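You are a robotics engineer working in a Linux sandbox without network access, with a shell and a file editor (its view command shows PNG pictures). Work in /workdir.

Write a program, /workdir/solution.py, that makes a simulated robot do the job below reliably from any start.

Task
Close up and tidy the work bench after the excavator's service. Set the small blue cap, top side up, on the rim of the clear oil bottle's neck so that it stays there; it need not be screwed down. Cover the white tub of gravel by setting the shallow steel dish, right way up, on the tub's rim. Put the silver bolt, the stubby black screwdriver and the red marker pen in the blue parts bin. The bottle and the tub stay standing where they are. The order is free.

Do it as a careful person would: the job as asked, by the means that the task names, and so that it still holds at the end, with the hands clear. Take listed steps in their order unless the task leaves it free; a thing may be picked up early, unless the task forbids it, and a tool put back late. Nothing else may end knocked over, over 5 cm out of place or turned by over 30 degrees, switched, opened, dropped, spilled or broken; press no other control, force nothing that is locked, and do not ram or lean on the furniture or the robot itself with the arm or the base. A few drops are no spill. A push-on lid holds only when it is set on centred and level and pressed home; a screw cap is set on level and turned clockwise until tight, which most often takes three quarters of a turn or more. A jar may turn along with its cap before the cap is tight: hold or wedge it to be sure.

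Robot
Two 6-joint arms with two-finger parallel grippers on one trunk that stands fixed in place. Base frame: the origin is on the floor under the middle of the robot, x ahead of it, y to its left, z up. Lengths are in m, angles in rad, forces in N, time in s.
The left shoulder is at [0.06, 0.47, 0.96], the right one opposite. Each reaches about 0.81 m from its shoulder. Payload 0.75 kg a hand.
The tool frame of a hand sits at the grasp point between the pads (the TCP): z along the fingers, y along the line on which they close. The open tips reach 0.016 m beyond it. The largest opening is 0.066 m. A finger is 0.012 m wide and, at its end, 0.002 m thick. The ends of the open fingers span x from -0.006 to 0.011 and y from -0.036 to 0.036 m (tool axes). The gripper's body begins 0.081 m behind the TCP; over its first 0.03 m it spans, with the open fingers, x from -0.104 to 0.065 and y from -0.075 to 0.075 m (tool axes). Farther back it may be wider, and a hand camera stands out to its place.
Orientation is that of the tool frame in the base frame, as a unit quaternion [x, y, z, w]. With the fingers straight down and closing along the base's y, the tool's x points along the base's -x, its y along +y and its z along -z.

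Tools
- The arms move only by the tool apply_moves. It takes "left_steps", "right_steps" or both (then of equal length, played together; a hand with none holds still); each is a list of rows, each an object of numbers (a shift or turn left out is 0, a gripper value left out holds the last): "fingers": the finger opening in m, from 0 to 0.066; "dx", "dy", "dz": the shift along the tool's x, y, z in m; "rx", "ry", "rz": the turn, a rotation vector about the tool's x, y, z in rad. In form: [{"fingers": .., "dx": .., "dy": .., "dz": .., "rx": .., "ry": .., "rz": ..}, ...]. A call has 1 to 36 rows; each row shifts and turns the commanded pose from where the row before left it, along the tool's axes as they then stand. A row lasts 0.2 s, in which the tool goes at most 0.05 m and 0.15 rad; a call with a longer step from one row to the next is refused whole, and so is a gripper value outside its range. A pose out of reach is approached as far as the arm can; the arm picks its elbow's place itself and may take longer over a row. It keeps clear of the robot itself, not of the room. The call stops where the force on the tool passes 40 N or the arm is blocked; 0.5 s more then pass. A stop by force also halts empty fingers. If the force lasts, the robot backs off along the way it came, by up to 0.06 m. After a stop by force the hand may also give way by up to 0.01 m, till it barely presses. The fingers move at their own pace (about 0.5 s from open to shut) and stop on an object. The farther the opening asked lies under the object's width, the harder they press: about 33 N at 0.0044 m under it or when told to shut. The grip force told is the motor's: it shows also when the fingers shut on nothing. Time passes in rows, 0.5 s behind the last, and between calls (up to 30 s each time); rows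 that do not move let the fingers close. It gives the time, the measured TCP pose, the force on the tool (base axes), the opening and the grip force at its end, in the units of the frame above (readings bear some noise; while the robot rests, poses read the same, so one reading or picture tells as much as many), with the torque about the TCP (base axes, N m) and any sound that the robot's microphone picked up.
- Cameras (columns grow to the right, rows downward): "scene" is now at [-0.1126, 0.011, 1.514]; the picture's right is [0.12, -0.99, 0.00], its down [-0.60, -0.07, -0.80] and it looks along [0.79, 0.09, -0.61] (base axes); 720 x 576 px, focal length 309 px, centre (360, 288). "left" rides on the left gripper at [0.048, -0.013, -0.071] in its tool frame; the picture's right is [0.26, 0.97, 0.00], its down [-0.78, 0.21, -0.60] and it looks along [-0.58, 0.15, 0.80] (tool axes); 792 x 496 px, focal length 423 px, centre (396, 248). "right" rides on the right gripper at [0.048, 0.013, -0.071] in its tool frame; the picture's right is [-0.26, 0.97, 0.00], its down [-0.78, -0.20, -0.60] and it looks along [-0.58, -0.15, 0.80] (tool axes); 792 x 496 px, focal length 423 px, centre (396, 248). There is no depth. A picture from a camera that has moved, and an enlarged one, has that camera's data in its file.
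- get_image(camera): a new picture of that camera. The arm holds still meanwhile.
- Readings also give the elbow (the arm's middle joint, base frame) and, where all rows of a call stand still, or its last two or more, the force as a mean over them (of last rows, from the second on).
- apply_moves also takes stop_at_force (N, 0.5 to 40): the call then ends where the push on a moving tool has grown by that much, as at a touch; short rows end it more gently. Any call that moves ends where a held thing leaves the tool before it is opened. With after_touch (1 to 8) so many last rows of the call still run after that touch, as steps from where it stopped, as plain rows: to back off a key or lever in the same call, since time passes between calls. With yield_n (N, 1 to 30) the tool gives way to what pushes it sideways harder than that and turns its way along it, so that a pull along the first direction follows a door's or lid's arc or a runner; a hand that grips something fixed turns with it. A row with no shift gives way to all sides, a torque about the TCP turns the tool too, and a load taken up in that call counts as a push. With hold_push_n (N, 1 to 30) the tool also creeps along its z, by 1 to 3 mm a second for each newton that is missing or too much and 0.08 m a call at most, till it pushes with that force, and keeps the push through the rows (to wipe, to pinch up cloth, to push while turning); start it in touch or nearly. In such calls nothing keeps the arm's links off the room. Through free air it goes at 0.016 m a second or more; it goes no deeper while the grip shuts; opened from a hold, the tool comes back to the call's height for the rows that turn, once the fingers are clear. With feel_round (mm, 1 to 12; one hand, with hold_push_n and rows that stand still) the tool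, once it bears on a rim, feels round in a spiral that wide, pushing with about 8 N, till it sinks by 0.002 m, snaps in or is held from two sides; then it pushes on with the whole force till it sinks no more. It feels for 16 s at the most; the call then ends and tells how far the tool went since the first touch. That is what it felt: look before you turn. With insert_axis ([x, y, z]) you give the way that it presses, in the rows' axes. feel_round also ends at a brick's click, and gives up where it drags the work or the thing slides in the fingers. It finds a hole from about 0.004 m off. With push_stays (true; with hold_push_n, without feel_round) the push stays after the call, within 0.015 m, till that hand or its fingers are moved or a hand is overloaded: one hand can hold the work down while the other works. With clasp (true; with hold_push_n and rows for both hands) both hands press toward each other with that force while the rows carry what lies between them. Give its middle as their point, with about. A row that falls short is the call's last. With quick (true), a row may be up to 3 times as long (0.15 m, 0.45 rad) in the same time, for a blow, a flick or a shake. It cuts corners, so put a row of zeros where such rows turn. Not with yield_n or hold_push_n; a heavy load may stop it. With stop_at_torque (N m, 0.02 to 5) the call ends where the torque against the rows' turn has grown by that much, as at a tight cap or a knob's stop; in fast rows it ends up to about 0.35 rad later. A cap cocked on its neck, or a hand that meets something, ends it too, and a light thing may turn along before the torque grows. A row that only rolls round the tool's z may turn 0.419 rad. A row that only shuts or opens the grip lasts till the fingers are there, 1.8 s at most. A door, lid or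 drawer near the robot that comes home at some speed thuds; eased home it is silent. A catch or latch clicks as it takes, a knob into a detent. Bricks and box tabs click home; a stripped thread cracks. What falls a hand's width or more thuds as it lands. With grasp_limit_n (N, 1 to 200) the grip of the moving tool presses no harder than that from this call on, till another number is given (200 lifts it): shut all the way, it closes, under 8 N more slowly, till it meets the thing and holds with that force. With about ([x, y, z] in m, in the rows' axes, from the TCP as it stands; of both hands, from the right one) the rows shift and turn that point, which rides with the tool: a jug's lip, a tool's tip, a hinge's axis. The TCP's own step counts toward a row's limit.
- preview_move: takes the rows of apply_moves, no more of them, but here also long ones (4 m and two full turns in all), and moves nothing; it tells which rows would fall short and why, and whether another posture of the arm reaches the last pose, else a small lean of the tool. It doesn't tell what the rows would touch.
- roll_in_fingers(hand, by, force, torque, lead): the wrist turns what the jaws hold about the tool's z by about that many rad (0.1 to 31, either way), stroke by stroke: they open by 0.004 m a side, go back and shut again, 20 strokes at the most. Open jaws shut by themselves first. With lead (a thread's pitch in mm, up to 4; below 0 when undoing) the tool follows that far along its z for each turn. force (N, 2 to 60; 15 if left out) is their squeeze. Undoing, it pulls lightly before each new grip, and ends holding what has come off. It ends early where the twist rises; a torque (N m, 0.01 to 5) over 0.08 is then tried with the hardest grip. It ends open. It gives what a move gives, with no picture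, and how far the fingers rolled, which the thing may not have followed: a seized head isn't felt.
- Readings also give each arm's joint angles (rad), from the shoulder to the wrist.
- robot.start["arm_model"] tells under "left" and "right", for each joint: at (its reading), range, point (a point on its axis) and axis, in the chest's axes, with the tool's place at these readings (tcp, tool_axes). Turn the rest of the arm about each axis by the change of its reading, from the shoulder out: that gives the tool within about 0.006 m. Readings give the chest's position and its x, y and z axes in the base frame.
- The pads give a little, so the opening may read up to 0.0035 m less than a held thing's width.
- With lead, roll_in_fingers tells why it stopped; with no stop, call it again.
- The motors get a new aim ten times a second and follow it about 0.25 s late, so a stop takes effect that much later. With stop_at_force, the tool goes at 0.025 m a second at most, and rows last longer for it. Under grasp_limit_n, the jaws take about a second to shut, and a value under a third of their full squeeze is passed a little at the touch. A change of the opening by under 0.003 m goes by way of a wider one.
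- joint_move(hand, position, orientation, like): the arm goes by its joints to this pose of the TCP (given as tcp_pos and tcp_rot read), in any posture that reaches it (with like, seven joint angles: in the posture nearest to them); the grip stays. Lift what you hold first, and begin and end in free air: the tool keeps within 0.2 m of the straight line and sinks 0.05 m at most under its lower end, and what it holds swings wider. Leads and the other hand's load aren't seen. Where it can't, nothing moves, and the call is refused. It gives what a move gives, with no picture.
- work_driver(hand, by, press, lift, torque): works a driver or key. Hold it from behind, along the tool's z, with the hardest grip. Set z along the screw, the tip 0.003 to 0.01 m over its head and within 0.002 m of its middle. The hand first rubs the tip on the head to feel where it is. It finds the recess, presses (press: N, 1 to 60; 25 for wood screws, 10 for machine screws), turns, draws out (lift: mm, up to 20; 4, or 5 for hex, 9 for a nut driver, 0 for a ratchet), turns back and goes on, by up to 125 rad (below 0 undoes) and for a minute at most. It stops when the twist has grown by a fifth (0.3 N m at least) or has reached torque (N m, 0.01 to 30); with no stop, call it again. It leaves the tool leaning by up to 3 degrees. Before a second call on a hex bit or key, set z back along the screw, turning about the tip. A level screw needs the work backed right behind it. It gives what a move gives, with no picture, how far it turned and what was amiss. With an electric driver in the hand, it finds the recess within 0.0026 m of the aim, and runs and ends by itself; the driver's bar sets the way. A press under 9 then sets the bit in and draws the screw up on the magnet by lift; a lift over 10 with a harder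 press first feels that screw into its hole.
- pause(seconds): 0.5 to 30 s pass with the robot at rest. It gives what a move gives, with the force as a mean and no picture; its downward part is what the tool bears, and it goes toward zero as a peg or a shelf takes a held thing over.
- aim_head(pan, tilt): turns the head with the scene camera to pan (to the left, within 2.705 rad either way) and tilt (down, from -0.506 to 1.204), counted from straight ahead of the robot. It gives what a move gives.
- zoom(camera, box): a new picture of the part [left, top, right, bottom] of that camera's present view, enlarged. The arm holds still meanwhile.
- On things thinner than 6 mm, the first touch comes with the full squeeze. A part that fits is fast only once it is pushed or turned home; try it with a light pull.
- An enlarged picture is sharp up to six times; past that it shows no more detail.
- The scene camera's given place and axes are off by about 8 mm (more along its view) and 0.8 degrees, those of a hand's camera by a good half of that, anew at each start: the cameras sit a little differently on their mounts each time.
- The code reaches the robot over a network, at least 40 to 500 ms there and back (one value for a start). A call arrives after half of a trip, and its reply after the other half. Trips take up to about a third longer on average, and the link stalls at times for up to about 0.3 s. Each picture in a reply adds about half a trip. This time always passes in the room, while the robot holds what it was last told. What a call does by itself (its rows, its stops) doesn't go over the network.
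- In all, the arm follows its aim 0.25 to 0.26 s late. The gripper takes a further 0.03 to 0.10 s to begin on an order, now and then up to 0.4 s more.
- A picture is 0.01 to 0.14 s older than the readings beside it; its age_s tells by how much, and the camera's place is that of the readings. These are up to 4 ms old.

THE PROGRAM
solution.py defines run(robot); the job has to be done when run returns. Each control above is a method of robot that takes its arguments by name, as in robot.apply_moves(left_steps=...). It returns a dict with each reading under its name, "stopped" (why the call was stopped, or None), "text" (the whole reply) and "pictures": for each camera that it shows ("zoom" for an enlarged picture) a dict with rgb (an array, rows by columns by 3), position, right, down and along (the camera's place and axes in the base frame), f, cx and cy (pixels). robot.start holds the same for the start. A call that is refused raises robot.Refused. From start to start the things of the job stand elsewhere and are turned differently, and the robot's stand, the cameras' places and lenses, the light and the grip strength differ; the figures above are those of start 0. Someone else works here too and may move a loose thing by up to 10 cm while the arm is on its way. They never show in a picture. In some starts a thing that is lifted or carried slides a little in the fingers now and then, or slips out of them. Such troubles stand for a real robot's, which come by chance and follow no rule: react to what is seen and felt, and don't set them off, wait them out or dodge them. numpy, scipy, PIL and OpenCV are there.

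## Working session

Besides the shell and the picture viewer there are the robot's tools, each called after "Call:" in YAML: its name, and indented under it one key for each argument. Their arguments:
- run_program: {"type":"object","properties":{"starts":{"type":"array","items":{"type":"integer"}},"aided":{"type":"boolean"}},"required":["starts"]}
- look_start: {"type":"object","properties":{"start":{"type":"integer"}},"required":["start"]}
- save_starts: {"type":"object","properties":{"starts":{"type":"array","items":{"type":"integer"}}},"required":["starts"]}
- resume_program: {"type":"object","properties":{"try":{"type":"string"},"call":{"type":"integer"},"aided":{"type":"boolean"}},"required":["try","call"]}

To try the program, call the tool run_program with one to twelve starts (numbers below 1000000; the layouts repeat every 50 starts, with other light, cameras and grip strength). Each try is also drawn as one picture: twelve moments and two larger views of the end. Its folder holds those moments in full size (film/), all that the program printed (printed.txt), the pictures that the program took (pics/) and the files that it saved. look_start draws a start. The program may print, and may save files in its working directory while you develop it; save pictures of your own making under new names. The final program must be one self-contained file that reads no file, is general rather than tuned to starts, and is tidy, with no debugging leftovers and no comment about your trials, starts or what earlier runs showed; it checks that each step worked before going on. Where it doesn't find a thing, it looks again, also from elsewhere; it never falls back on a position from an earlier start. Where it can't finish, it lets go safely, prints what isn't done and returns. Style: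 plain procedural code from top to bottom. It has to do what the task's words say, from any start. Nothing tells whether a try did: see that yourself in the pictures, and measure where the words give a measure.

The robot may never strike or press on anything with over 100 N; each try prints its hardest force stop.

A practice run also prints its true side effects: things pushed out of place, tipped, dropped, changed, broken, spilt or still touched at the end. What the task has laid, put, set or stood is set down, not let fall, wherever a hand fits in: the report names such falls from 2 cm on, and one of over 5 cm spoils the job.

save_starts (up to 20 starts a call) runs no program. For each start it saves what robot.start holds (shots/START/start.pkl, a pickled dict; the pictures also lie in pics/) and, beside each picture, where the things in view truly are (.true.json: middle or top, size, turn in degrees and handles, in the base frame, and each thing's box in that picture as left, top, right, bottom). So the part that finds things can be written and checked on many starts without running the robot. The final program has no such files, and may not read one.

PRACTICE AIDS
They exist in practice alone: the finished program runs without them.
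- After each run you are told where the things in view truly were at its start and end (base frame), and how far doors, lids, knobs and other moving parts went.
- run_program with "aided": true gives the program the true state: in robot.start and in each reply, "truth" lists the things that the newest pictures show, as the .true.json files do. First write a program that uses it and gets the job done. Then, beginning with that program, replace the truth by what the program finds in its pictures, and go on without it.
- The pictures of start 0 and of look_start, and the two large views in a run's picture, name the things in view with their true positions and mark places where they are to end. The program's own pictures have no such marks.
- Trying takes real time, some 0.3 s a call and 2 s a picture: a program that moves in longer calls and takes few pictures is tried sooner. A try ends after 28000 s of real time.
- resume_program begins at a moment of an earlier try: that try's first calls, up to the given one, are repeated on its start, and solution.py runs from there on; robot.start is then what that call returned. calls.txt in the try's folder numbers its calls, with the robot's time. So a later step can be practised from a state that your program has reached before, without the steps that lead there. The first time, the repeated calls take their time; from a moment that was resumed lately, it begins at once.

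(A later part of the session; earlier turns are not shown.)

```bash
cd /workdir && cat parts/p5_plan.py
```

```text
# ---------------------------------------------------------------- planning

# Points on the undersides of gripper and arm.
GRIPPER = np.concatenate([
    block((-0.018, 0.018, 2), (-0.075, 0.075, 19), (-0.076, -0.076, 1)),
    block((-0.006, 0.006, 2), (-0.075, 0.075, 7), (-0.076, -0.076, 1)),
    block((-0.024, 0.024, 2), (-0.075, 0.075, 7), (-0.098, -0.098, 1)),
    block((-0.047, 0, 6), (-0.024, 0.024, 4), (0, 0, 1)) @ turn(1, 0.436).T + [-0.061, 0, -0.114],
    block((-0.115, -0.045, 3), (-0.024, 0.024, 3), (-0.118, -0.118, 1)),
    block((-0.028, 0.028, 2), (-0.032, 0.032, 2), (-0.11, -0.22, 8))])
CAMERA_BODY = block((-0.012, 0.016, 4), (-0.01, 0.01, 3), (0.002, -0.016, 2))
FOREARM_BODY = block((-0.04, 0.32, 19), (-0.042, 0.042, 3), (-0.04, -0.04, 1))
FINGER_EDGES = np.concatenate([FINGER[:4] + share * (FINGER[4:] - FINGER[:4]) for share in np.linspace(0, 1.2, 7)]
                              + [KNUCKLE[3::5]])
NO_LOAD = np.zeros((0, 3))
# How things are gripped: the fingers' opening before and on the thing, height of the fingertips, turn round
# the thing, span along it, distance from its axis, slope of the gripped wall, the hand's bank and its most pitch.
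GRIP_FIELDS = ("opening", "width", "tips", "round", "along", "radius", "slope", "bank", "pitch")
GRIPS = {name: SimpleNamespace(**dict(zip(GRIP_FIELDS, row))) for name, row in {
    "cap": (0.052, (0.028, 0.036), 0.0025, np.pi, (0, 0), 0, 0, 0, -0.25),
    "dish": (0.04, (0.0012, 0.008), 0.016, np.pi, (0, 0), 0.0675, 0.33, 0, 0.85),
    "marker": (0.034, (0.012, 0.021), 0.001, 0.5, (-0.02, 0.02), 0, 0, 0.36, 0.85),
    "screwdriver": (0.05, (0.024, 0.039), 0.002, 0.5, (-0.028, -0.018), 0, 0, 0.42, 0.85),
    "bolt": (0.026, (0.005, 0.02), 0.0005, 0.9, (-0.008, 0.002), 0, 0, 0.33, 0.85)}.items()}
# From how far, and at what slant, a hand's camera looks at each goal.
LOOKS = {"bin": (0.32, 0.0), "tub": (0.25, 0.5), "bottle": (0.17, 0.6)}
# Margins round the things, and what it costs to come within each.
MARGINS, MARGIN_COSTS = np.array([0.004, 0.007, 0.011, 0.017, 0.026]), np.array([30, 12, 2.5, 1, 0.5])
FLOOR_CORNER, FLOOR_CELL, FLOOR_SHAPE = np.array([0.1, -0.85]), 0.002, (450, 850)
EASY, BLOCKED, LIFT, MOST_FALL = 12.0, 45.0, 0.04, 0.042


def height_map(things, bench=True):
    """For each cell of the bench and each margin, the height under which a point is within that margin."""
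    heights = np.zeros(FLOOR_SHAPE + MARGINS.shape, np.float32) + np.float32(BENCH_Z + MARGINS if bench else 0)
    for name, pose in things.items():
        first = np.clip((pose[:2, 3] - 0.17 - FLOOR_CORNER) / FLOOR_CELL, 0, np.subtract(FLOOR_SHAPE, 170)).astype(int)
        points = FLOOR_CORNER + (first + np.moveaxis(np.mgrid[:170, :170], 0, -1) + 0.5) * FLOOR_CELL
        window = heights[first[0]:first[0] + 170, first[1]:first[1] + 170]
        for prism in PRISMS[name]:
            near = beside(prism, pose, points)[..., None] < MARGINS
            window[:] = np.maximum(window, near * (pose[2, 3] + prism[5] + MARGINS))
    return heights


def free_space(things, touching=()):
    """Height maps for the arm, and for fingers and load, which may come near what is named in touching."""
    rest = {name: pose for name, pose in things.items() if name not in touching}
    return SimpleNamespace(arm=height_map(things), fingers=height_map(rest, "bench" not in touching))


def headroom(heights, points):
    """How far sets of points stay above a height map, for each margin."""
    rows, columns = (np.clip((points[..., k] - np.float32(FLOOR_CORNER[k])) / FLOOR_CELL, 0, FLOOR_SHAPE[k] - 1).astype(np.int32)
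                     for k in (0, 1))
    under = heights.reshape(-1, len(MARGINS)).take(np.moveaxis(rows * FLOOR_SHAPE[1] + columns, -1, 0), 0)
    return (np.moveaxis(points[..., 2], -1, 0)[..., None] - under).min(0)


def crowding(space, hand, ways, gap, load=NO_LOAD):
    """Cost of how near an arm comes to things in ways (rows of postures), with a load's points in its tool's axes."""
    _, fore, _, tool = (pose.astype(np.float32) for pose in link_frames(hand, np.nan_to_num(ways)))
    fingers = np.concatenate([finger_points(FINGER_EDGES, side, np.expand_dims(gap, (-2, -1))) for side in (-1, 1)], -2)
    body = np.r_[GRIPPER, CAMERA_BODY + MOUNT[hand][:3, 3]]
    parts = [(space.arm, fore, FOREARM_BODY), (space.arm, tool, body), (space.fingers, tool, fingers)]
    if load.size:
        parts.append((space.fingers, tool, load[..., None, :, :]))
    room = np.min([headroom(heights, carry(pose, np.float32(points))) for heights, pose, points in parts], 0).min(-2)
    return np.clip(-room / 0.004, 0, 1) @ MARGIN_COSTS + 1000 * excess(-room[..., 0]) + 0 * ways.sum((-2, -1))


def awkwardness(hand, q):
    """Cost of postures: near a joint's limit, stretched, with the wrist far rolled or the hand far tilted."""
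    room = np.minimum(q - JOINT_LOW, JOINT_HIGH - q)
    return ((2 * excess(1 - room / 0.3) ** 2).sum(-1) + 0.3 * q[..., 3] ** 2 + 0.03 * q[..., 5] ** 2
            + 6 * excess(STRETCHED - q[..., 2]) ** 2 + 2.4 * (1 + tool_at(hand, q)[..., 2, 2]))


def grip_box(name):
    grip = GRIPS[name]
    return [-1, -1, -0.85, -1, grip.along[0]], [1, 1, grip.pitch, 1, grip.along[1]]


def grips_for(name, numbers):
    """Grips on a thing: the tool's pose in its axes before and after the fingers shut, their opening and a cost.

    The numbers are the turn round the thing, side, pitch, bank and place along it.
    A rod that is taken askew needs a wider opening, and turns square to the fingers as they shut."""
    grip, (angle, side, pitch, bank, along) = GRIPS[name], numbers.T
    angle = grip.round * (np.sign(angle) * excess(2 * np.abs(angle) - 1) if name in RODS else angle)
    skew = angle * (name in RODS)
    opening = (grip.opening + 0.012 * np.sin(np.abs(skew))) / np.cos(skew)
    bank = grip.bank * grip.opening / opening * np.sign(bank) * excess(2 * np.abs(bank) - 1)
    axes = turn(0, bank - grip.slope) @ turn(2, np.where(side > 0, np.pi, 0)) @ turn(1, np.pi + pitch)
    tips = fingertips(0 * opening if grip.slope else opening) - PAD
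    pad = np.stack(np.broadcast_arrays(0, grip.radius, grip.tips - (tips * axes[:, None, 2]).sum(-1).min(-1)), -1)
    square = frame(pad - axes @ PAD, axes)
    return SimpleNamespace(grip=standing(along, 0, angle, 0) @ square, hold=standing(along, 0, angle - skew, 0) @ square,
                           opening=opening, cost=12 * np.abs(skew) + 4 * np.abs(bank) + 15 * bank ** 2)


def fingertips(gap):
    return np.concatenate([finger_points(FINGER[:2], side, np.expand_dims(gap, -1)) for side in (-1, 1)], -2)


def arc(hand, tool, heights):
    """Postures at some heights over poses of the tool, from where the shoulder alone brings it down."""
    return at_height(hand, joints_for(hand, tool)[..., None, :], tool[..., None, 2, 3] + heights)


def before_grip(hand, tool):
    """The posture from which the hand's camera has a last look at what is to be gripped."""
    offset = tool[..., :3, :3] @ [0.008, 0, -0.045]
    offset[..., 2] = np.maximum(offset[..., 2], LIFT)
    return joints_for(hand, shifted(tool, offset))


def grip_cost(space, hand, tool, opening):
    ways = np.concatenate([arc(hand, tool, [0, 0.025]), before_grip(hand, tool)[:, None]], 1)
    return awkwardness(hand, ways).mean(1) + crowding(space, hand, ways, opening)


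def goal_box(goal):
    """Range of x, y, turn, roll, tilt and gap over the seat, where a thing is set down."""
    if goal == "bin":
        return [-0.1, -0.06, -np.pi, -0.6, -0.8, 0.002], [0.1, 0.06, np.pi, 0.6, 0.8, 0.04]
    if goal == "bench":
        return [0.3, -0.55, -np.pi, 0, 0, 0], [0.66, 0.4, np.pi, 0, 0, 0]
    return [0, 0, -np.pi, 0, 0, 0], [0, 0, np.pi, 0, 0, 0]


def goal_poses(S, name, goal, numbers):
    x, y, yaw, roll, tilt, gap = numbers.T
    axes = turn(1, tilt) @ turn(0, roll)
    poses = standing(x, y, yaw) @ frame([0, 0, 0], axes)
    if goal != "bench":
        poses = S.things[goal] @ poses
    poses[:, 2, 3] = SEAT_Z[goal] + gap - (surface_points(name) @ axes[:, 2].T).min(0)
    return poses


def fall_height(name, goal, poses):
    """How far a thing's middle sinks when it is let go."""
    middle = np.array([[np.mean(GRIPS[name].along), 0, AXIS_HEIGHT.get(name, 0)]])
    return carry(poses, middle)[..., 0, 2] - middle[0, 2] - SEAT_Z[goal]


def bare_room(S, name):
    """For each cell of the map, how far round it the bench is bare or covered by this thing alone."""
    shown = on_level(S.map.camera, project(S.map.camera, carry(S.sources[name], surface_points(name))))
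    hull = cv2.convexHull(((MAP_CORNER - shown[:, :2]) / CELL)[:, ::-1].astype(np.int32))
    own = morph(cv2.fillConvexPoly(np.zeros(MAP_SHAPE, np.uint8), hull, 1), cv2.MORPH_DILATE, 31)
    bare = morph((S.map.bare | own) & S.map.bench, cv2.MORPH_CLOSE, 25)
    return cv2.distanceTransform(bare.astype(np.uint8), cv2.DIST_L2, 5) * CELL


def goal_space(S, name, goal):
    # What lies loose in the bin may be brushed, so it counts as lower than it is.
    things = {other: shifted(pose, -0.012 * UP * (support(S, other) == "bin")) for other, pose in others(S, name).items()}
    space = free_space(things, ("bench",) if goal == "bin" else ("bench", goal))
    space.room = bare_room(S, name) if goal == "bench" else None
    return space


def goal_cost(S, space, hand, name, goal, holds, numbers):
    poses, opening = goal_poses(S, name, goal, numbers), GRIPS[name].opening
    tool, cost = poses @ holds, 0.5 * numbers[:, 3] ** 2 + numbers[:, 4] ** 2
    if goal == "bin":
        fall = fall_height(name, goal, poses)
        tips = carry(tool, fingertips(opening))
        cost += (fall / 0.014) ** 2 + 400 * excess(fall - 0.015) + 3000 * excess(fall + 0.005 - MOST_FALL)
        cost += 3000 * excess(SEAT_Z[goal] + 0.002 - tips[..., 2].min(-1))
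        inside = carry(np.linalg.inv(S.things[goal]), np.concatenate([tips, carry(poses, surface_points(name))], -2))
        cost += 20000 * excess(np.abs(inside[..., :2]) - BIN_INSIDE).max((-2, -1))
    if goal == "bench":
        room = map_value(space.room, poses[:, :3, 3]) - length(surface_points(name)[:, :2]).max()
        cost += 100 * excess(0.04 - room) + 3000 * excess(0.005 - room)
    ways = arc(hand, tool, [0, 0.035, 0.07, 0.105] if goal == "bin" else [0, LIFT])
    load = carry(np.linalg.inv(holds), surface_points(name))
    return cost + awkwardness(hand, ways[:, 0]) + crowding(space, hand, ways, opening, load)


def plan_transfer(S, hand, name, goal, pick=True, then=None, like=None):
    """The best grip and place for taking a thing to a goal, from where another transfer may go on.

    The numbers searched are five for the grip, six for the place and the turn of the next grip."""
    here, there = free_space(S.things, ("bench", name, support(S, name))), goal_space(S, name, goal)

    def gripping(numbers):
        grips = grips_for(name, numbers[:, :5])
        tools = [(here, hand, S.things[name] @ grips.grip, grips.opening)] if pick else []
        if then:
            lying = goal_poses(S, name, goal, numbers[:, 5:11]) @ standing(0, 0, numbers[:, 11], 0)
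            tools.append((there, then.hand, lying @ then.grip, then.opening))
        return tools

    def placing(numbers):
        grips = grips_for(name, numbers[:, :5])
        return grips.cost + goal_cost(S, there, hand, name, goal, grips.hold, numbers[:, 5:11])

    def reach_there(numbers):
        return joints_for(hand, goal_poses(S, name, goal, numbers[:, 5:11]) @ grips_for(name, numbers[:, :5]).hold).sum(1)

    def reach_here(numbers):
        return sum(((joints_for(arm, tool) + before_grip(arm, tool)).sum(1) for _, arm, tool, _ in gripping(numbers)), numbers[:, 0])

    def cost(numbers):
        return placing(numbers) + sum(grip_cost(*each) for each in gripping(numbers))

    free_turn = np.pi if then and name not in RODS else 0
    low, high = (a + b + [c] for a, b, c in zip(grip_box(name), goal_box(goal), (-free_turn, free_turn)))
    tries = random_tries(low, high, 100000 if then else 40000)
    tries = tries[np.isfinite(batched(reach_there, tries))]
    tries = tries[np.isfinite(batched(reach_here, tries))][:12000 if goal in ("bin", "bench") else 2000]
    if len(tries) > 2000:
        tries = tries[np.argsort(batched(placing, tries))[:2000]]
    if like:
        tries = np.r_[tries, [like.numbers]]
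    numbers, total = search(cost, tries, low, high, 64 if goal == "bin" else 16)
    best = grips_for(name, numbers[None, :5])
    return SimpleNamespace(name=name, hand=hand, goal=goal, cost=total, numbers=numbers, then=then,
                           grip=best.grip[0], hold=best.hold[0], opening=best.opening[0],
                           target=goal_poses(S, name, goal, numbers[None, 5:11])[0])


def choose_transfer(S, name):
    """Straight to the goal if that goes well, or else by way of a free spot on the bench."""
    goal = GOALS[name]
    hands = sorted(HANDS, key=lambda hand: length(S.things[goal][:2, 3] - SHOULDER[hand][:2]))
    plans = [plan_transfer(S, hands[0], name, goal)]
    if plans[0].cost > (10 if goal == "bin" else 1):
        plans.append(plan_transfer(S, hands[1], name, goal))
    if min(plan.cost for plan in plans) > EASY:
        ideal = plan_transfer(S, hands[0], name, goal, pick=False)
        plans.append(plan_transfer(S, hands[0], name, goal, like=ideal))
        detour = ideal.cost + 8 * (1 + S.detours[name])
        for hand in hands:
            if min(plan.cost for plan in plans) > detour:
                plans.append(plan_transfer(S, hand, name, "bench", then=ideal))
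                plans[-1].cost += detour
    return min(plans, key=lambda plan: plan.cost)


def cost_at_last(S, name):
    """What the transfer of a thing would cost with everything else done."""
    things = {other: pose for other, pose in S.things.items() if other == name or other not in GOALS}
    for other, goal in GOALS.items():
        if other != name and other not in RODS and goal in things:
            things[other] = standing(*things[goal][:2, 3], 0, SEAT_Z[goal])
    return choose_transfer(SimpleNamespace(**{**vars(S), "things": things}), name).cost


def plan_placing(S, plan):
    """The best place at the goal for a thing as it now sits in the fingers."""
    space, (low, high) = goal_space(S, plan.name, plan.goal), goal_box(plan.goal)
    if plan.then:
        low, high = plan.numbers[5:11] - [0.02, 0.02, 0.1, 0, 0, 0], plan.numbers[5:11] + [0.02, 0.02, 0.1, 0, 0, 0]
    wide = plan.goal in ("bin", "bench") and not plan.then
    tries = np.r_[random_tries(low, high, 6000 if wide else 300), [np.clip(plan.numbers[5:11], low, high)]]

    def cost(numbers):
        return goal_cost(S, space, plan.hand, plan.name, plan.goal, plan.hold, numbers) + 1 - np.cos(numbers[:, 2] - plan.numbers[7])

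    numbers, total = search(cost, tries, low, high, 32 if wide else 4)
    if total > BLOCKED:
        raise Trouble(f"no way to set the {plan.name} down as it is held")
    plan.numbers[5:11], plan.target = numbers, goal_poses(S, plan.name, plan.goal, numbers[None])[0]


def plan_way(S, hand, goal):
    """Two postures by way of which an arm gets to a goal: one over its start, one over its end."""
    space, gap = free_space(S.things), finger_gap(S, hand)

    def passage(a, b, count):
        ways = a[..., None, :] + np.linspace(0, 1, count)[:, None] * (b - a)[..., None, :]
        travel = length(np.diff(tool_at(hand, ways)[..., :3, 3], axis=-2)).sum(-1)
        costs = crowding(space, hand, ways[..., None, :], gap, S.load)
        return travel * (1 + 10 * costs.mean(-1)) + 0.2 * excess(costs.max(-1) - costs[..., [0, -1]].max(-1))

    def over(q):
        higher = [q] + [lifted(hand, q, height) for height in (0.04, 0.08, 0.12, 0.16)]
        vias = raised(np.array(higher), np.array([0, 0.1, 0.2, 0.35, 0.55])[:, None]).reshape(-1, 6)
        return vias[vias[:, 1] >= min(q[1], JOINT_LOW[1])]

    start = true_joints(S, hand)
    first, last = over(start), over(goal)
    costs = (passage(start, first, 12)[:, None] + passage(first[:, None], last, 24) + passage(goal, last, 12))
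    i, j = np.unravel_index(costs.argmin(), costs.shape)
    return first[i], last[j]


def plan_look(S, hand, goal, like):
    """A posture much like another from which the hand's camera sees a goal past the fingers."""
    points = surface_points(goal)
    if goal == "bin":
        points = block((-0.11, 0.11, 5), (-0.07, 0.07, 3), (0, 0, 1))
    points = carry(S.things[goal], points[points[:, 2] > points[:, 2].max() - 0.03])
    space, screens = free_space(S.things), height_map(others(S, goal, *[name for name in GOALS if support(S, name) == goal]), False)
    camera, blind, (distance, slant) = tool_camera(S, hand), finger_mask(S, hand), LOOKS[goal]
    blind = morph(np.pad(blind, 300, constant_values=True), cv2.MORPH_DILATE, 21)
    depth = cv2.distanceTransform(blind.astype(np.uint8), cv2.DIST_L2, 3)

    def cost(q):
        tool = tool_at(hand, q)
        pixels = np.clip(project(camera, carry(np.linalg.inv(tool), points)) + 300, 0, np.subtract(depth.shape[::-1], 1)).astype(int)
        covered = depth[pixels[..., 1], pixels[..., 0]]
        eye = (tool @ camera.pose)[:, :3, 3]
        rays = points[::3, None] + np.linspace(0.05, 0.8, 12)[:, None] * (eye[:, None, None] - points[::3, None])
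        hidden, away = (headroom(screens, rays)[..., 0] < 0).mean(-1), eye - points.mean(0)
        return ((20 * np.minimum(covered / 20, 1) + covered / 20).mean(-1) + 15 * hidden
                + (np.log(length(away) / distance) / 0.15) ** 2 + ((np.arccos(unit(away)[:, 2]) - slant) / 0.2) ** 2
                + 3 * crowding(space, hand, q[:, None], finger_gap(S, hand)) + awkwardness(hand, q)
                + ((q - like) ** 2) @ [2, 1, 1, 1, 1, 1])

    low, high = np.maximum(like - 0.9, JOINT_LOW + 0.03), np.minimum(like + 0.9, JOINT_HIGH - 0.03)
    return search(cost, random_tries(low, high, 3000), low, high, 16)[0]
```

```bash
cd /workdir && cat parts/p6_job.py
```

```text
# ---------------------------------------------------------------- looking around

# Where the left hand looks at the bench from above: its place, lean and roll. The right hand mirrors it.
SWEEP = (([0.33, 0.42, 1.17], 0, 0), ([0.5, 0.4, 1.17], 0.3, 1.5), ([0.5, 0.1, 1.17], 0.6, -1.0),
         ([0.42, 0.2, 1.17], 0.2, 2.6), ([0.42, 0.25, 1.17], 0.2, -1.4))
UPPER_ARM_BOX = block((-0.04, 0.1, 2), (-0.04, 0.04, 2), (0, 0.34, 2))
FOREARM_BOX = block((-0.04, 0.33, 2), (-0.045, 0.045, 2), (-0.04, 0.04, 2))


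def travel(S, hand, q):
    for posture, pace in zip((*plan_way(S, hand, q), q), (0.5, 1.0, 0.5)):
        move_to(S, hand, posture, pace)


def park(S):
    """Bring both arms out of the way; one that meets something tries again from higher up."""
    for hand in HANDS:
        home = joints_for(hand, frame([0.3, SHOULDER[hand][1], 1.19], pointing(0, 0, 0)))
        if miss(S, hand, home) > 0.02:
            try:
                travel(S, hand, home)
            except Trouble:
                lift(S, hand, LIFT)
                travel(S, hand, home)


def tie_in(S, shot, reach):
    tie = tie_to_map(S, shot, reach)
    if tie:
        S.ties.append(tie)
        refit_calibration(S)


def look(S, hand):
    """A view from a hand's camera, which also betters the calibration."""
    shot = hand_shot(S, hand)
    tie_in(S, shot, 15)
    return sight(S, shot)


def glance(S, name):
    """The scene camera's view of a thing's surroundings, without what the arms and their load cover."""
    middle = project(true_camera(S, S.scene), S.things[name][:3, 3] + size_of(name)[2] / 2 * UP)
    left, top = np.clip(middle / 4 + [-90, 72], 0, [540, 432])
    shot = scene_shot(S, [int(left)], [int(top)])
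    for hand in HANDS:
        upper, fore, _, tool = link_frames(hand, true_joints(S, hand))
        fingers = np.concatenate([finger_points(FINGER, side, finger_gap(S, hand)) for side in (-1, 1)])
        for points in (carry(upper, UPPER_ARM_BOX), carry(fore, FOREARM_BOX), carry(tool, GRIPPER), carry(tool, fingers),
                       carry(tool, np.r_[S.load, [PAD]])):
            shot.seen &= ~outline_mask(true_camera(S, shot), points, shot.seen.shape, 8)
    return sight(S, shot)


def sweep(S, hand):
    """Shots of a hand's half of the bench from above."""
    side, shots = np.sign(SHOULDER[hand][1]), []
    set_fingers(S, hand, OPEN)
    for place, lean, roll in SWEEP:
        place = np.multiply(place, [1, side, 1])
        move_to(S, hand, joints_for(hand, frame(place, pointing(bearing(hand, place), lean, roll * side))), 1.0)
        shots.append(hand_shot(S, hand))
    park(S)
    return shots


def calibrate(S):
    """Fit the cameras and the arms' joints to one another by the bench's mottling; gives the hands' views."""
    park(S)
    S.reply = S.robot.aim_head(pan=0.0, tilt=0.77)
    S.scene, shots = scene_shot(S), []
    draw_map(S)
    for hand in HANDS:
        own = sweep(S, hand)
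        for shot in own:
            tie_in(S, shot, 60)
        S.fingertips.append(fingertip_pixels(S, own))
        shots += own
    draw_map(S)
    S.ties = [tie for tie in (tie_to_map(S, shot, 6) for shot in shots) if tie]
    refit_calibration(S)
    return [sight(S, shot) for shot in shots]


def survey(S, views=()):
    """With the arms out of the way, see in the scene camera's picture where everything is now."""
    park(S)
    S.scene, S.surveyed = scene_shot(S), S.reply["time"]
    draw_map(S)
    view = sight(S, S.scene)
    for name in LARGE + RODS + ("cap",):
        if name in S.things and support(S, name) != "bin":
            fit = expect(S, view, name)
            if fit.there and support(S, name) == "bench":
                note(S, view, name, fit.pose)
            elif fit.gone and not find_on_bench(S, [view], name) and support(S, name) == "bench":
                del S.things[name]
        elif name not in S.things and name != S.held and not find_on_bench(S, [view], name):
            find_on_bench(S, views, name)


def inspect(S, goal, hand=None):
    """Look from close by at what lies in or on a goal; a hand that is not there yet goes there and back."""
    place = S.things[goal][:3, 3] + (SEAT_Z[goal] - BENCH_Z + 0.15) * UP
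    arm = hand or min(HANDS, key=lambda arm: length(place - SHOULDER[arm]))
    like = true_joints(S, arm) if hand else solve_joints(arm, frame(place, pointing(bearing(arm, place), 0.4, 0)))
    posture = plan_look(S, arm, goal, np.clip(like, JOINT_LOW, JOINT_HIGH))
    travel(S, arm, posture)
    set_fingers(S, arm, OPEN)
    view = look(S, arm)
    if goal == "bin":
        track(S, view, goal)
        find_in_bin(S, view)
    else:
        find_on_rim(S, view, next(name for name in GOALS if GOALS[name] == goal))
    park(S)


def seek(S, name):
    """Look from elsewhere for a thing that the scene camera does not show."""
    if GOALS.get(name) in S.things:
        inspect(S, GOALS[name])
    if name not in S.things:
        find_on_bench(S, [sight(S, shot) for hand in HANDS for shot in sweep(S, hand)], name)
    if name not in S.things:
        raise Trouble(f"the {name} is nowhere to be seen")


# ---------------------------------------------------------------- moving a thing

def check_grip(S, plan):
    if finger_gap(S, plan.hand) < EMPTY:
        raise Trouble(f"the {plan.name} has slipped out of the fingers")


def check_unmoved(S, view, name, tolerance):
    fit = expect(S, view, name)
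    if fit.gone or fit.there and displacement(name, fit.pose, S.things[name]) > tolerance:
        raise Trouble(f"the {name} has moved")


def pick_up(S, plan):
    hand, name = plan.hand, plan.name
    set_fingers(S, hand, plan.opening)
    for _ in range(3):
        former = S.things[name]
        space = free_space(S.things, ("bench", name, support(S, name)))
        if not grip_cost(space, hand, (former @ plan.grip)[None], plan.opening)[0] < BLOCKED:
            raise Trouble(f"the {name} needs another grip")
        travel(S, hand, before_grip(hand, former @ plan.grip))
        if not track(S, look(S, hand), name):
            del S.things[name]
            raise Trouble(f"the {name} is not where it was")
        if displacement(name, S.things[name], former) < 0.006:
            break
    tool = S.things[name] @ plan.grip
    hover(S, hand, tool, PAD)
    check_unmoved(S, sight(S, hand_shot(S, hand)), name, 0.008)
    if lower(S, hand, tool[2, 3], 0.005) > 0.005:
        raise Trouble(f"the fingers do not get down round the {name}")
    set_fingers(S, hand, 0)
    if not GRIPS[name].width[0] < finger_gap(S, hand) < GRIPS[name].width[1]:
        raise Trouble(f"the {name} is not between the fingers")
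    S.sources[name], plan.hold = S.things.pop(name), shifted(plan.hold, (true_tool(S, hand) - tool)[2, 3] * UP)
    S.held, S.load = name, carry(np.linalg.inv(plan.hold), surface_points(name))
    lift(S, hand, LIFT)
    check_load(S, plan)


def check_load(S, plan):
    """Make sure that a thing is still held; what has to go on a rim is also measured in the fingers."""
    check_grip(S, plan)
    if plan.name not in RODS:
        see_load(S, sight(S, hand_shot(S, plan.hand)), plan)


def centre_cap(S, plan):
    """Steer the hovering cap over the neck, with both in one picture; gives the tool's height at the rim."""
    hand = plan.hand
    for _ in range(4):
        view = sight(S, hand_shot(S, hand))
        cap, seen = see_load(S, view, plan)
        neck = standing(*S.things["bottle"][:2, 3], 0, SEAT_Z["bottle"] + SINK)
        fit = fit_pose(screened(view, {"cap": cap}), "neck", neck, 0.005 * np.eye(3, 6))
        if not seen or fit.share < 0.15 or fit.score < SEEN_FROM["neck"]:
            raise Trouble("the cap and the neck are not both in sight")
        before = true_tool(S, hand)
        target = shifted(before, fit.pose[:3, 3] - cap[:3, 3])
        if before[2, 3] < target[2, 3] + 0.001:
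            follow(S, hand, at_height(hand, true_joints(S, hand), target[2, 3] + 0.012), 0.4)
        lower(S, hand, target[2, 3] + 0.004, 0.012)
        take_aim(S, hand, target, np.linalg.inv(plan.hold)[:3, 3], 0.0004)
        if length((true_tool(S, hand) - before)[:3, 3]) < 0.001:
            break
    return target[2, 3]


def put_down(S, plan):
    hand, name, goal = plan.hand, plan.name, plan.goal
    if goal not in (*S.things, "bench"):
        raise Trouble(f"the {goal} is out of sight")
    plan_placing(S, plan)
    travel(S, hand, arc(hand, plan.target @ plan.hold, BIN_HEIGHT + 0.015 if goal == "bin" else LIFT + SINK)[0])
    check_load(S, plan)
    tool, middle = plan.target @ plan.hold, np.linalg.inv(plan.hold)[:3, 3]
    if goal == "bin":
        check_unmoved(S, glance(S, goal), goal, 0.008)
        descend(S, hand, tool, 0.05, middle)
    if goal != "bench":
        check_unmoved(S, glance(S, goal), goal, 0.008)
    if goal in ("bin", "bench"):
        hover(S, hand, tool, middle)
        seated = lower(S, hand, tool[2, 3] - 0.001, 0.005) + fall_height(name, goal, plan.target) < MOST_FALL
    else:
        hover(S, hand, shifted(tool, SINK * UP), middle)
        if name == "cap":
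            seated = any(lower(S, hand, centre_cap(S, plan) - 0.006, 0.004) < 0.0025 for _ in range(3))
        else:
            seated = 0.002 < lower(S, hand, tool[2, 3] - 0.014, 0.006) < 0.02
    if not seated:
        raise Trouble(f"the {name} does not come to rest where it should")
    check_grip(S, plan)
    let_go(S, plan)
    S.things[name] = plan.target


def let_go(S, plan):
    set_fingers(S, plan.hand, np.clip(finger_gap(S, plan.hand), GRIPS[plan.name].opening, OPEN))
    S.held, S.load = None, NO_LOAD
    lift(S, plan.hand, LIFT)


def deliver(S, plan):
    """Put a held thing at its goal; if that does not work, on a free spot of the bench."""
    for goal in [plan.goal] * 3 + ["bench"] * 2:
        if goal != plan.goal:
            plan.goal, plan.then = goal, None
        try:
            return put_down(S, plan)
        except Trouble as trouble:
            check_grip(S, plan)
            print(f"Trying again: {trouble}.")
            lift(S, plan.hand, 0.025)
            survey(S)
            check_load(S, plan)
    raise Trouble(f"there is no place for the {plan.name}")


def give_up(S, plan):
    """Empty the hand; what it still holds is set back where it was taken from."""
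    try:
        if S.held and finger_gap(S, plan.hand) > EMPTY:
            tool = S.sources[plan.name] @ plan.grip
            travel(S, plan.hand, arc(plan.hand, tool, LIFT)[0])
            lower(S, plan.hand, tool[2, 3], 0.012)
    finally:
        let_go(S, plan)


def transfer(S, plan):
    try:
        pick_up(S, plan)
        deliver(S, plan)
    except Trouble as trouble:
        print(f"Starting over: {trouble}.")
        return give_up(S, plan)
    if plan.goal == "bench":
        S.detours[plan.name] += 1
    else:
        inspect(S, plan.goal, plan.hand)


def bring(S, name, may_wait):
    """Get a thing to its goal; it may wait if that is easier once the others are out of the way."""
    for _ in range(4):
        if S.reply["time"] > S.surveyed:
            survey(S)
        for needed in (GOALS[name], name):
            if needed not in S.things:
                seek(S, needed)
        if is_done(S, name):
            return
        S.sources[name] = S.things[name]
        plan = choose_transfer(S, name)
        if plan.cost > BLOCKED or may_wait and plan.cost > EASY and cost_at_last(S, name) < 0.7 * plan.cost:
            raise Trouble(f"the {name} is hard to get at")
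        transfer(S, plan)


# ---------------------------------------------------------------- the job

def run(robot):
    S = SimpleNamespace(robot=robot, reply=robot.start, lag={hand: np.zeros(6) for hand in HANDS}, held=None, load=NO_LOAD,
                        calibration=np.zeros(len(CALIBRATION_SPREAD)), ties=[], fingertips=[],
                        things={}, sources={}, detours=dict.fromkeys(GOALS, 0))
    try:
        survey(S, calibrate(S))
        for may_wait, name in itertools.product((True, False, False), GOALS):
            try:
                bring(S, name, may_wait)
            except Trouble as trouble:
                print(f"Left for later: {trouble}.")
        park(S)
    except Trouble as trouble:
        print(f"Stopped: {trouble}.")
    undone = [f"the {name} is not at the {goal}" for name, goal in GOALS.items() if not is_done(S, name)]
    print("Not done: " + "; ".join(undone) + "." if undone else "All done.")
```

```bash
cd /workdir && cat parts/p4_track.py parts/p4_find.py
```

```text
# ---------------------------------------------------------------- keeping track of the things
# S.things holds the poses of the things that are known and not in a hand.

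LARGE = ("bin", "tub", "bottle", "dish")
EXPECTED = 0.07
# The middle of the pads, and how far a gripped thing may be shifted and turned about it.
PAD, LOOSENESS = np.array([0.003, 0.0, 0.01]), np.array([0.008, 0.002, 0.006, 0.06, 0.2, 0.1])


def others(S, *names):
    return {other: pose for other, pose in S.things.items() if other not in names}


def support(S, name):
    """The goal of a thing if the thing lies in or on it, else the bench."""
    goal = GOALS.get(name)
    if name not in S.things or goal not in S.things:
        return "bench"
    place = (np.linalg.inv(S.things[goal]) @ S.things[name])[:3, 3]
    if goal == "bin":
        return goal if (np.abs(place[:2]) < BIN_HALF).all() else "bench"
    return goal if length(place[:2]) < 0.04 and place[2] > 0.04 else "bench"


def is_done(S, name):
    """Whether a thing lies in the bin, or level and centred in its rim."""
    goal = support(S, name)
    if goal in ("bench", "bin"):
        return goal == "bin"
    pose = S.things[name]
    off, height = length((pose - S.things[goal])[:2, 3]), pose[2, 3] - SEAT_Z[goal]
    return off < (0.005 if name == "cap" else 0.012) and height < 0.006 and pose[2, 2] > np.cos(0.16)


def note(S, view, name, pose):
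    """Record where a thing was seen; what lies in the bin goes along with it."""
    former = S.things.get(name, pose)
    if name == "bin":
        pose = turn_bin_round(view, pose, former)
        for rod in [rod for rod in RODS if support(S, rod) == name]:
            S.things[rod] = pose @ np.linalg.inv(former) @ S.things[rod]
    S.things[name] = pose


def displacement(name, pose, other):
    """How far a thing's middle, or one of its ends, lies from where it does in another pose."""
    ends = np.array([[-0.5, 0, 0], [0.5, 0, 0]]) * size_of(name) * (name in RODS + ("bin",))
    return length(carry(pose, ends) - carry(other, ends)).max()


def expect(S, view, name, freedom=None):
    """Fit a thing where it is known to be; tells whether it is there, and whether it is surely gone."""
    def distance(pose):
        return length(pose[:2, 3] - view.camera.pose[:2, 3])

    nearer = {other: pose for other, pose in others(S, name, support(S, name)).items()
              if distance(pose) < distance(S.things[name]) and support(S, other) != "bin" or support(S, other) == name}
    fit = fit_pose(screened(view, nearer), name, S.things[name], bench_freedom(name) if freedom is None else freedom)
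    in_sight = fit.share > 0.3 and eye_of(view, fit.pose)[2] > size_of(name)[2] + 0.025
    fit.there = in_sight and fit.score > SEEN_FROM[name] - EXPECTED
    fit.gone = in_sight and not fit.there
    return fit


def track(S, view, name, freedom=None):
    """Better a thing's pose from a view; False if the view shows that it is gone."""
    fit = expect(S, view, name, freedom)
    if fit.there:
        note(S, view, name, fit.pose)
    return not fit.gone


def find(S, views, name, places, good, within=None):
    """Search views for a thing at some places, and record the best of the good fits."""
    found = []
    for view in views:
        clear = screened(view, {} if name in LARGE else others(S, name, within))
        near = places[length(places - view.camera.pose[:3, 3]) < (0.5 if view.hand else np.inf)]
        fits = [fit_pose(clear, name, guess, bench_freedom(name)) for guess in rough_poses(clear, name, near, 6)]
        found += [(fit, clear) for fit in fits if good(fit)]
    if found:
        fit, clear = max(found, key=lambda pair: pair[0].merit)
        note(S, clear, name, fit.pose)
    return bool(found)


def find_on_bench(S, views, name):
    """Search the front part of the bench, where the arms reach, for a thing."""
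    places = np.stack(grid(np.arange(0.2, 0.85, STEP[name]), np.arange(-0.75, 0.65, STEP[name]), [BENCH_Z]), -1)
    depth = 0.45 if name in LARGE else 0.4
    places = places[map_value(S.map.bench, places) & ~map_value(S.map.bench, places - [depth, 0, 0])]
    return find(S, views, name, places,
                lambda fit: fit.share > 0.65 and fit.score > SEEN_FROM[name] and (name in LARGE or fit.on_bench > 0.65))


def find_in_bin(S, view):
    """Search the bin's floor for the small parts; those that were not seen there are forgotten."""
    expected = {rod: S.things.pop(rod) for rod in RODS if support(S, rod) == "bin"}
    for rod in RODS:
        if rod not in S.things:
            floor = np.stack(grid(*(np.arange(-half, half, STEP[rod]) for half in BIN_INSIDE), [SEAT_Z["bin"] - BENCH_Z]), -1)
            least = SEEN_FROM[rod] - EXPECTED * (rod in expected)
            find(S, [view], rod, carry(S.things["bin"], floor), lambda fit: fit.share > 0.3 and fit.score > least, "bin")


def find_on_rim(S, view, name):
    """Look for the dish or the cap on its rim, level or cocked."""
    goal, clear = GOALS[name], screened(view, {})
    seat = standing(*S.things[goal][:2, 3], 0, SEAT_Z[goal])
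    tilts = np.r_[[[0, 0, 0]], heading(np.arange(6) * np.pi / 3) * 0.006 / size_of(name)[0] * 2]
    freedom = np.diag([0.008, 0.008, 0.006, 0.15, 0.15, 0])[:5]
    fits = [fit_pose(clear, name, shifted(seat, 0.005 * tilt.any() * UP) @ frame([0, 0, 0], rotation(tilt)), freedom) for tilt in tilts]
    fit = max(fits, key=lambda fit: fit.merit)
    if fit.share > 0.3 and fit.score > SEEN_FROM[name]:
        note(S, view, name, fit.pose)
    else:
        S.things.pop(name, None)


def see_load(S, view, plan):
    """Measure how a thing sits in the fingers; gives its pose, and whether it was made out."""
    name, tool = plan.name, view.camera.pose @ np.linalg.inv(mount_of(plan.hand, S.calibration))
    clear = view if name == "cap" else screened(view, {})

    def fitted(hold, scale):
        axes, pad = hold[:3, :3].T, carry(hold, PAD[None])[0]
        slides = np.r_[np.c_[axes, 0 * axes], np.c_[np.cross(pad, axes), axes]]
        return fit_pose(clear, name, tool @ np.linalg.inv(hold), slides * scale * LOOSENESS[:, None])

    fit = fitted(plan.hold, 1)
    if fit.score < SEEN_FROM[name] + EXPECTED:
        slips = [frame(PAD + [slide, 0, 0], turn(1, pivot)) @ frame(-PAD, np.eye(3))
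                 for slide, pivot in zip(*grid([-0.008, 0, 0.008], [-0.6, -0.3, 0, 0.3, 0.6]))]
        fit = max([fitted(plan.hold @ slip, 1) for slip in slips], key=lambda other: other.score * (other.share > 0.2))
    fit = fitted(np.linalg.inv(fit.pose) @ tool, 0.5)
    if fit.share > 0.2 and fit.score > SEEN_FROM[name]:
        plan.hold = np.linalg.inv(fit.pose) @ tool
        S.load = carry(np.linalg.inv(plan.hold), surface_points(name))
    return tool @ np.linalg.inv(plan.hold), fit.share > 0.2 and fit.score > SEEN_FROM[name]


# ---------------------------------------------------------------- finding things in pictures

# A paint tells how the tones change toward the inside of an outline, and whether the other way counts too.
PAINTS = {"blue": (0, 1, 0, 0), "hole": (0, -1, 0, 0), "red": (0, -0.5, -0.5, 0), "amber": (0, -2, 0, 0),
          "dark": (-1, -2, 0, 0), "bright": (1, 0, 0, 0), "pale": (0.7, -3, 0, 0), "line": (1, 0, 0, 1)}


def turned(name, paint, *rings):
    """A convex part of a thing, spanned by rings round its axis."""
    return SimpleNamespace(paint=paint, solid=len(rings) > 1, points=np.concatenate([ring(name, 48, *r) for r in rings]))


def slab(paint, *levels):
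    """A convex part of a thing, spanned by rectangles: height, x from and to, y from and to."""
    points = np.array([(x, y, level[0]) for level in levels for x in level[1:3] for y in level[3:]])
    return SimpleNamespace(paint=paint, solid=len(levels) > 1, points=points)


PARTS = {
    "cap": [turned("cap", "blue", (0, 0.0167), (0.0155, 0.0167), (0.016, 0.0161)),
            turned("cap", "line", (0.0151, 0.0162))],
    "bottle": [turned("bottle", "amber", (0, 0.0287), (0.004, 0.0337), (0.1304, 0.0337), (0.1643, 0.0155)),
               turned("bottle", "blue", (0.1706, 0.0169), (0.1721, 0.0169)), turned("bottle", "hole", (0.172, 0.0136))],
    "neck": [turned("neck", "blue", (-0.0174, 0.0169), (-0.0159, 0.0169)), turned("neck", "hole", (-0.016, 0.0136))],
    "dish": [turned("dish", "line", (0.0413, 0.0749)), turned("dish", "line", (0.012, 0.0639)),
             turned("dish", None, (0, 0.055), (0.012, 0.065), (0.0413, 0.0749))],
    "tub": [turned("tub", "pale", (0, 0.0501), (0.0856, 0.0579)), turned("tub", "line", (0.0856, 0.0577))],
    "marker": [turned("marker", "bright", (-0.0586, 0.0084), (0.0193, 0.0084)),
               turned("marker", "red", (0.0217, 0.0091), (0.0675, 0.0085)),
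               turned("marker", "red", (-0.0664, 0.0083), (-0.0586, 0.0084))],
    "screwdriver": [turned("screwdriver", "dark", (-0.0482, 0.004), (-0.0435, 0.015, 0.07), (-0.0394, 0.0172, 0.07),
                           (-0.019, 0.0165, 0.07), (-0.005, 0.012, 0.1)),
                    turned("screwdriver", "dark", (-0.007, 0.012, 0.1), (0.001, 0.0133, 0.1), (0.003, 0.011)),
                    turned("screwdriver", "bright", (0.004, 0.002), (0.033, 0.002)),
                    turned("screwdriver", "dark", (0.033, 0.0028), (0.043, 0.0027), (0.048, 0.001))],
    "bolt": [turned("bolt", "bright", (-0.024, 0.0042, 0, 0.0014), (0.0261, 0.0035)),
             slab("bright", (0.0169, -0.029, -0.0228, -0.005, 0.005)),
             turned("bolt", None, (-0.029, 0.009, 0, 0.002), (-0.0228, 0.009, 0, 0.002))],
    "bin": [slab("blue", (0, -0.112, 0.114, -0.071, 0.071), (0.0655, -0.112, 0.118, -0.071, 0.071)),
            slab("blue", (0, -0.112, -0.11, -0.071, 0.071), (0.124, -0.114, -0.112, -0.074, 0.074)),
            slab("blue", (0, -0.112, 0.114, 0.062, 0.071), (0.124, -0.114, 0.117, 0.066, 0.074)),
            slab("blue", (0, -0.112, 0.114, -0.071, -0.062), (0.124, -0.114, 0.117, -0.074, -0.066))]}
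# The step of the search for each thing, and the score from which it counts as seen.
STEP = {"cap": 0.004, "bottle": 0.005, "neck": 0.004, "dish": 0.005, "tub": 0.005, "marker": 0.006,
        "screwdriver": 0.006, "bolt": 0.004, "bin": 0.012}
SEEN_FROM = {"cap": 0.6, "bottle": 0.55, "neck": 0.7, "dish": 0.53, "tub": 0.55, "marker": 0.7,
             "screwdriver": 0.6, "bolt": 0.56, "bin": 0.66}
CLEAR_EDGE, CHANCE_SCORE = 0.06, 0.35


def size_of(name):
    return np.ptp(surface_points(name), axis=0)


def outline(name, eye, count):
    """Some points, outward normals and paints along the outlines that a thing shows to an eye, in its own axes."""
    look, spacing = unit(-eye), np.pi * size_of(name)[:2].mean() / count
    across = unit(np.cross(look, [0.6, 0.8, 0] if abs(look[2]) > 0.5 else UP))
    shown = []
    for part in PARTS[name]:
        rays = part.points - eye
        flat = rays @ np.c_[across, np.cross(look, across)] * length(eye) / np.maximum(rays @ look, 0.005)[:, None]
        order = cv2.convexHull(flat.astype(np.float32), returnPoints=False)[:, 0]
        order = np.r_[order, order[0]]
        run = np.r_[0, np.cumsum(length(np.diff(flat[order], axis=0)))]
        marks = np.arange(min(spacing, run[-1]) / 2, run[-1], spacing)
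        sides = unit(np.cross(rays[order[1:]], rays[order[:-1]]))
        points = np.stack([np.interp(marks, run, values) for values in part.points[order].T], -1)
        shown.append(SimpleNamespace(paint=part.paint, solid=part.solid, sides=sides, distance=length(rays.mean(0)),
                                     points=points, normals=sides[np.searchsorted(run, marks) - 1]))
    samples = []
    for a in (part for part in shown if part.paint):
        keep = np.ones(len(a.points), bool)
        for b in shown:
            if a is not b and a.solid and b.solid and (b.distance < a.distance or b.paint == a.paint):
                keep &= ((a.points - eye) @ b.sides.T).max(1) > -0.0003
        samples.append((a.points[keep], a.normals[keep], np.repeat(a.paint, keep.sum())))
    return [np.concatenate(values) for values in zip(*samples)]


def sight(S, shot):
    """A shot made ready for the search: its tones and the tone of the bare bench."""
    view = SimpleNamespace(hand=shot.hand, camera=true_camera(S, shot), tone=tones(blur(shot.rgb, 0.6)), seen=shot.seen, bench=None)
    bench = tones_at(screened(view, {}), cell_points(S.map, 8 * np.argwhere(S.map.bare[::8, ::8])[:, ::-1]))
    bench = bench[np.isfinite(bench[:, 0])]
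    view.bench = np.median(bench, 0) if len(bench) > 20 else None
    return view


def screened(view, things):
    """A view with NaN for what the fingers and these things cover."""
    seen = view.seen.copy()
    for name, pose in things.items():
        for part in PARTS[name]:
            seen &= ~outline_mask(view.camera, carry(pose, part.points), seen.shape, 2)
    return SimpleNamespace(**{**vars(view), "seen": seen, "tone": np.where(seen[..., None], view.tone, np.nan)})


def tones_at(view, points):
    pixels = project(view.camera, points).astype(np.float32).reshape(-1, 2)
    padded = np.resize(pixels, (len(pixels) // 1000 + 1, 1000, 2))
    found = cv2.remap(view.tone, padded, None, cv2.INTER_LINEAR, borderValue=(np.nan,) * 3)
    return found.reshape(-1, 3)[:len(pixels)].reshape(points.shape)


def eye_of(view, poses):
    return carry(np.linalg.inv(poses), view.camera.pose[None, :3, 3])[..., 0, :]


def edge_maps(tone, paint, spread=2):
    """For each of twelve directions, how clear an edge of a paint faces that way within some pixels."""
    down, right = (np.nan_to_num(-2.5 * slope) for slope in np.gradient(blur(tone @ np.float32(paint[:3]), 0.6)))
    size = np.hypot(down, right) + 1e-6
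    clearness = size / (0.5 * size + 0.5 * cv2.dilate(size, np.ones((4 * spread + 1,) * 2)) + CLEAR_EDGE)
    maps = np.full((12, tone.shape[0] + 2, tone.shape[1] + 2), np.nan, np.float32)
    for layer, (x, y, _) in zip(maps, np.float32(heading(np.arange(12) * np.pi / 6))):
        facing = (x * right + y * down) / size
        facing = np.square(np.square(facing if paint[3] else excess(facing)))
        layer[1:-1, 1:-1] = blur(cv2.dilate(clearness * facing, np.ones((2 * spread - 1,) * 2)), 0.5 * spread) + 0 * tone[..., 0]
    return maps


def likely_places(view, name, places, count):
    """The places at which something of a thing's main colour stands out most from what is round it."""
    levels = places[:, None] + np.array([[0.5], [0.8]]) * size_of(name)[2] * UP
    around = levels[:, :1] + 0.9 * size_of(name)[1] * heading(np.arange(12) * np.pi / 6)
    inside, outside = (tones_at(view, points) @ np.float32(PAINTS[PARTS[name][0].paint][:3]) for points in (levels, around))
    stands_out = np.median(np.nan_to_num(np.fmax(*inside.T)[:, None] - outside, nan=0.1), 1)
    return places[np.argsort(-stands_out)[:count]]


def rough_poses(view, name, places, count):
    """The few poses, with the thing lying at one of some places, that agree best with a picture."""
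    step, size = STEP[name], size_of(name)
    places = places[np.isfinite(tones_at(view, places[:, None] + np.array([[0], [size[2]]]) * UP)).any((1, 2))]
    if len(places) == 0:
        return []
    yaws = np.arange(0, 2 * np.pi, 3 * step / size[0]) if name in RODS + ("bin",) else np.zeros(1)
    if len(yaws) > 1:
        places = likely_places(view, name, places, 60000 // len(yaws))
    poses = standing(*places[:, :2].T[..., None], yaws, places[:, 2:]).reshape(-1, 4, 4)
    poses = poses @ standing(-PARTS[name][0].points[:, 0].mean(), 0, 0, 0)
    eyes, scores = eye_of(view, poses), np.zeros(len(poses))
    scale = min(1, 3.5 * np.median(length(eyes)) / (step * view.camera.f))
    tone = cv2.resize(view.tone, None, fx=scale, fy=scale, interpolation=cv2.INTER_AREA)
    kinds = sorted({part.paint for part in PARTS[name] if part.paint})
    maps = np.array([edge_maps(tone, PAINTS[kind]) for kind in kinds])
    groups = np.round(3 * unit(eyes)) @ [1, 8, 64]
    for group in np.unique(groups):
        points, normals, paints = outline(name, eyes[groups == group].mean(0), 36)
        on, off = (scale * project(view.camera, carry(poses[groups == group], p)) for p in (points, points + 0.001 * normals))
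        facing = np.round(np.arctan2(*np.moveaxis(off - on, -1, 0)[::-1]) * 6 / np.pi).astype(int) % 12
        columns, rows = np.moveaxis(np.clip(on + 1 + scale / 2, 0, np.array(maps.shape[:1:-1]) - 1).astype(int), -1, 0)
        scores[groups == group] = np.nan_to_num(maps[np.searchsorted(kinds, paints), facing, rows, columns], nan=0.2).mean(1)
    best, marks = [], carry(poses, np.array([[0, 0, 0], [size[0] / 4, 0, 0]]))
    while len(best) < count and scores.max() > 0:
        best.append(poses[scores.argmax()])
        scores[length(marks - marks[scores.argmax()]).max(1) < 2.5 * step] = 0
    return best


def moved(pose, twists):
    """A pose shifted and turned in its own axes."""
    return pose @ frame(twists[..., :3], rotation(twists[..., 3:]))


def edge_profiles(view, name, pose, reach):
    """The outline of a thing, and how clear an edge of the right kind is at each distance from it."""
    eye = eye_of(view, pose)
    points, normals, paints = outline(name, eye, 100)
    paints = np.float32([PAINTS[paint] for paint in paints])
    width = max(STEP[name] / 7, 0.9 * length(eye) / view.camera.f)
    offsets = np.arange(-int(3 * reach / width), int(3 * reach / width) + 1) * width / 3
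    values = (tones_at(view, carry(pose, points + offsets[:, None, None] * normals)) * paints[:, :3]).sum(-1)
    change = -gaussian_filter1d(values, 3, axis=0, order=1, truncate=2.5) * 3 * np.sqrt(2 * np.pi)
    strength = excess(change) + paints[:, 3] * excess(-change)
    return points, normals, offsets, strength / (0.5 * strength + 0.5 * np.fmax.reduce(strength) + CLEAR_EDGE)


def fit_pose(view, name, pose, freedom):
    """The pose near a guess whose outline lies best on a picture's edges, with its score and the share in sight.

    The rows of freedom are the largest shifts and turns tried, in the thing's axes."""
    for span in (1.0, 0.4):
        points, normals, offsets, profiles = edge_profiles(view, name, pose, np.abs(freedom[:, :3]).max() + 2 * STEP[name])
        effects = freedom @ np.c_[normals, np.cross(points, normals)].T
        filled, seen = np.nan_to_num(profiles), np.isfinite(profiles[len(offsets) // 2])

        def cost(numbers):
            place = np.clip((numbers @ effects - offsets[0]) / (offsets[1] - offsets[0]), 0, len(offsets) - 1.001)
            below, samples = place.astype(int), np.arange(len(points))
            values = filled[below, samples] * (1 - place % 1) + filled[below + 1, samples] * (place % 1)
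            return 0.004 * (numbers ** 2).sum(1) - values @ seen / max(seen.sum(), 10)

        high = np.full(len(freedom), span)
        numbers = search(cost, np.r_[random_tries(-high, high, 600), [0 * high]], -high, high, 8, 3)[0]
        best = minimize(lambda tried: cost(tried[None])[0], numbers, method="SLSQP", options={"eps": 0.002, "ftol": 1e-6})
        pose, total = moved(pose, best.x @ freedom), best.fun
    around = tones_at(view, carry(pose, points + (0.001 + 2 * STEP[name]) * normals)[seen])
    return SimpleNamespace(pose=pose, score=-total, share=seen.mean(), merit=seen.mean() * (-total - CHANCE_SCORE),
                           on_bench=bench_share(view, around))


def bench_share(view, tone):
    """The share of some tones that are the bench's, in light or shade."""
    tone = tone[np.isfinite(tone[:, 0])]
    if view.bench is None or len(tone) == 0:
        return 1.0
    return np.mean((np.abs(tone - view.bench) < [0.65, 0.16, 0.08]).all(1))


def bench_freedom(name):
    """How a thing that lies on the bench may be off a rough pose; the screwdriver may tip forward."""
    step = 1.5 * STEP[name]
    freedom = np.diag([step, step, 0, 0, 0.12, 2 * step / size_of(name)[0]])
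    freedom[4, [0, 2]] = -0.002, -0.002
    return freedom[[0, 1] + [5] * (name in RODS + ("bin",)) + [4] * (name == "screwdriver")]


def turn_bin_round(view, pose, former):
    """The bin's pose with its x toward the end whose wall has the label and the gap, which are not blue."""
    ends = sorted([pose, pose @ standing(0, 0, np.pi, 0)], key=lambda end: -end[:3, 0] @ former[:3, 0])
    wall = block((0.114, 0.114, 1), (-0.055, 0.055, 12), (0.03, 0.115, 12))
    blues = np.array([tones_at(view, carry(end, wall))[:, 1] for end in ends])
    others = np.sum(blues[:, np.isfinite(blues).all(0)] < 0.17 + (0.17 if view.bench is None else view.bench[1]), 1)
    return ends[int(others[1] > others[0] + 3)]
```

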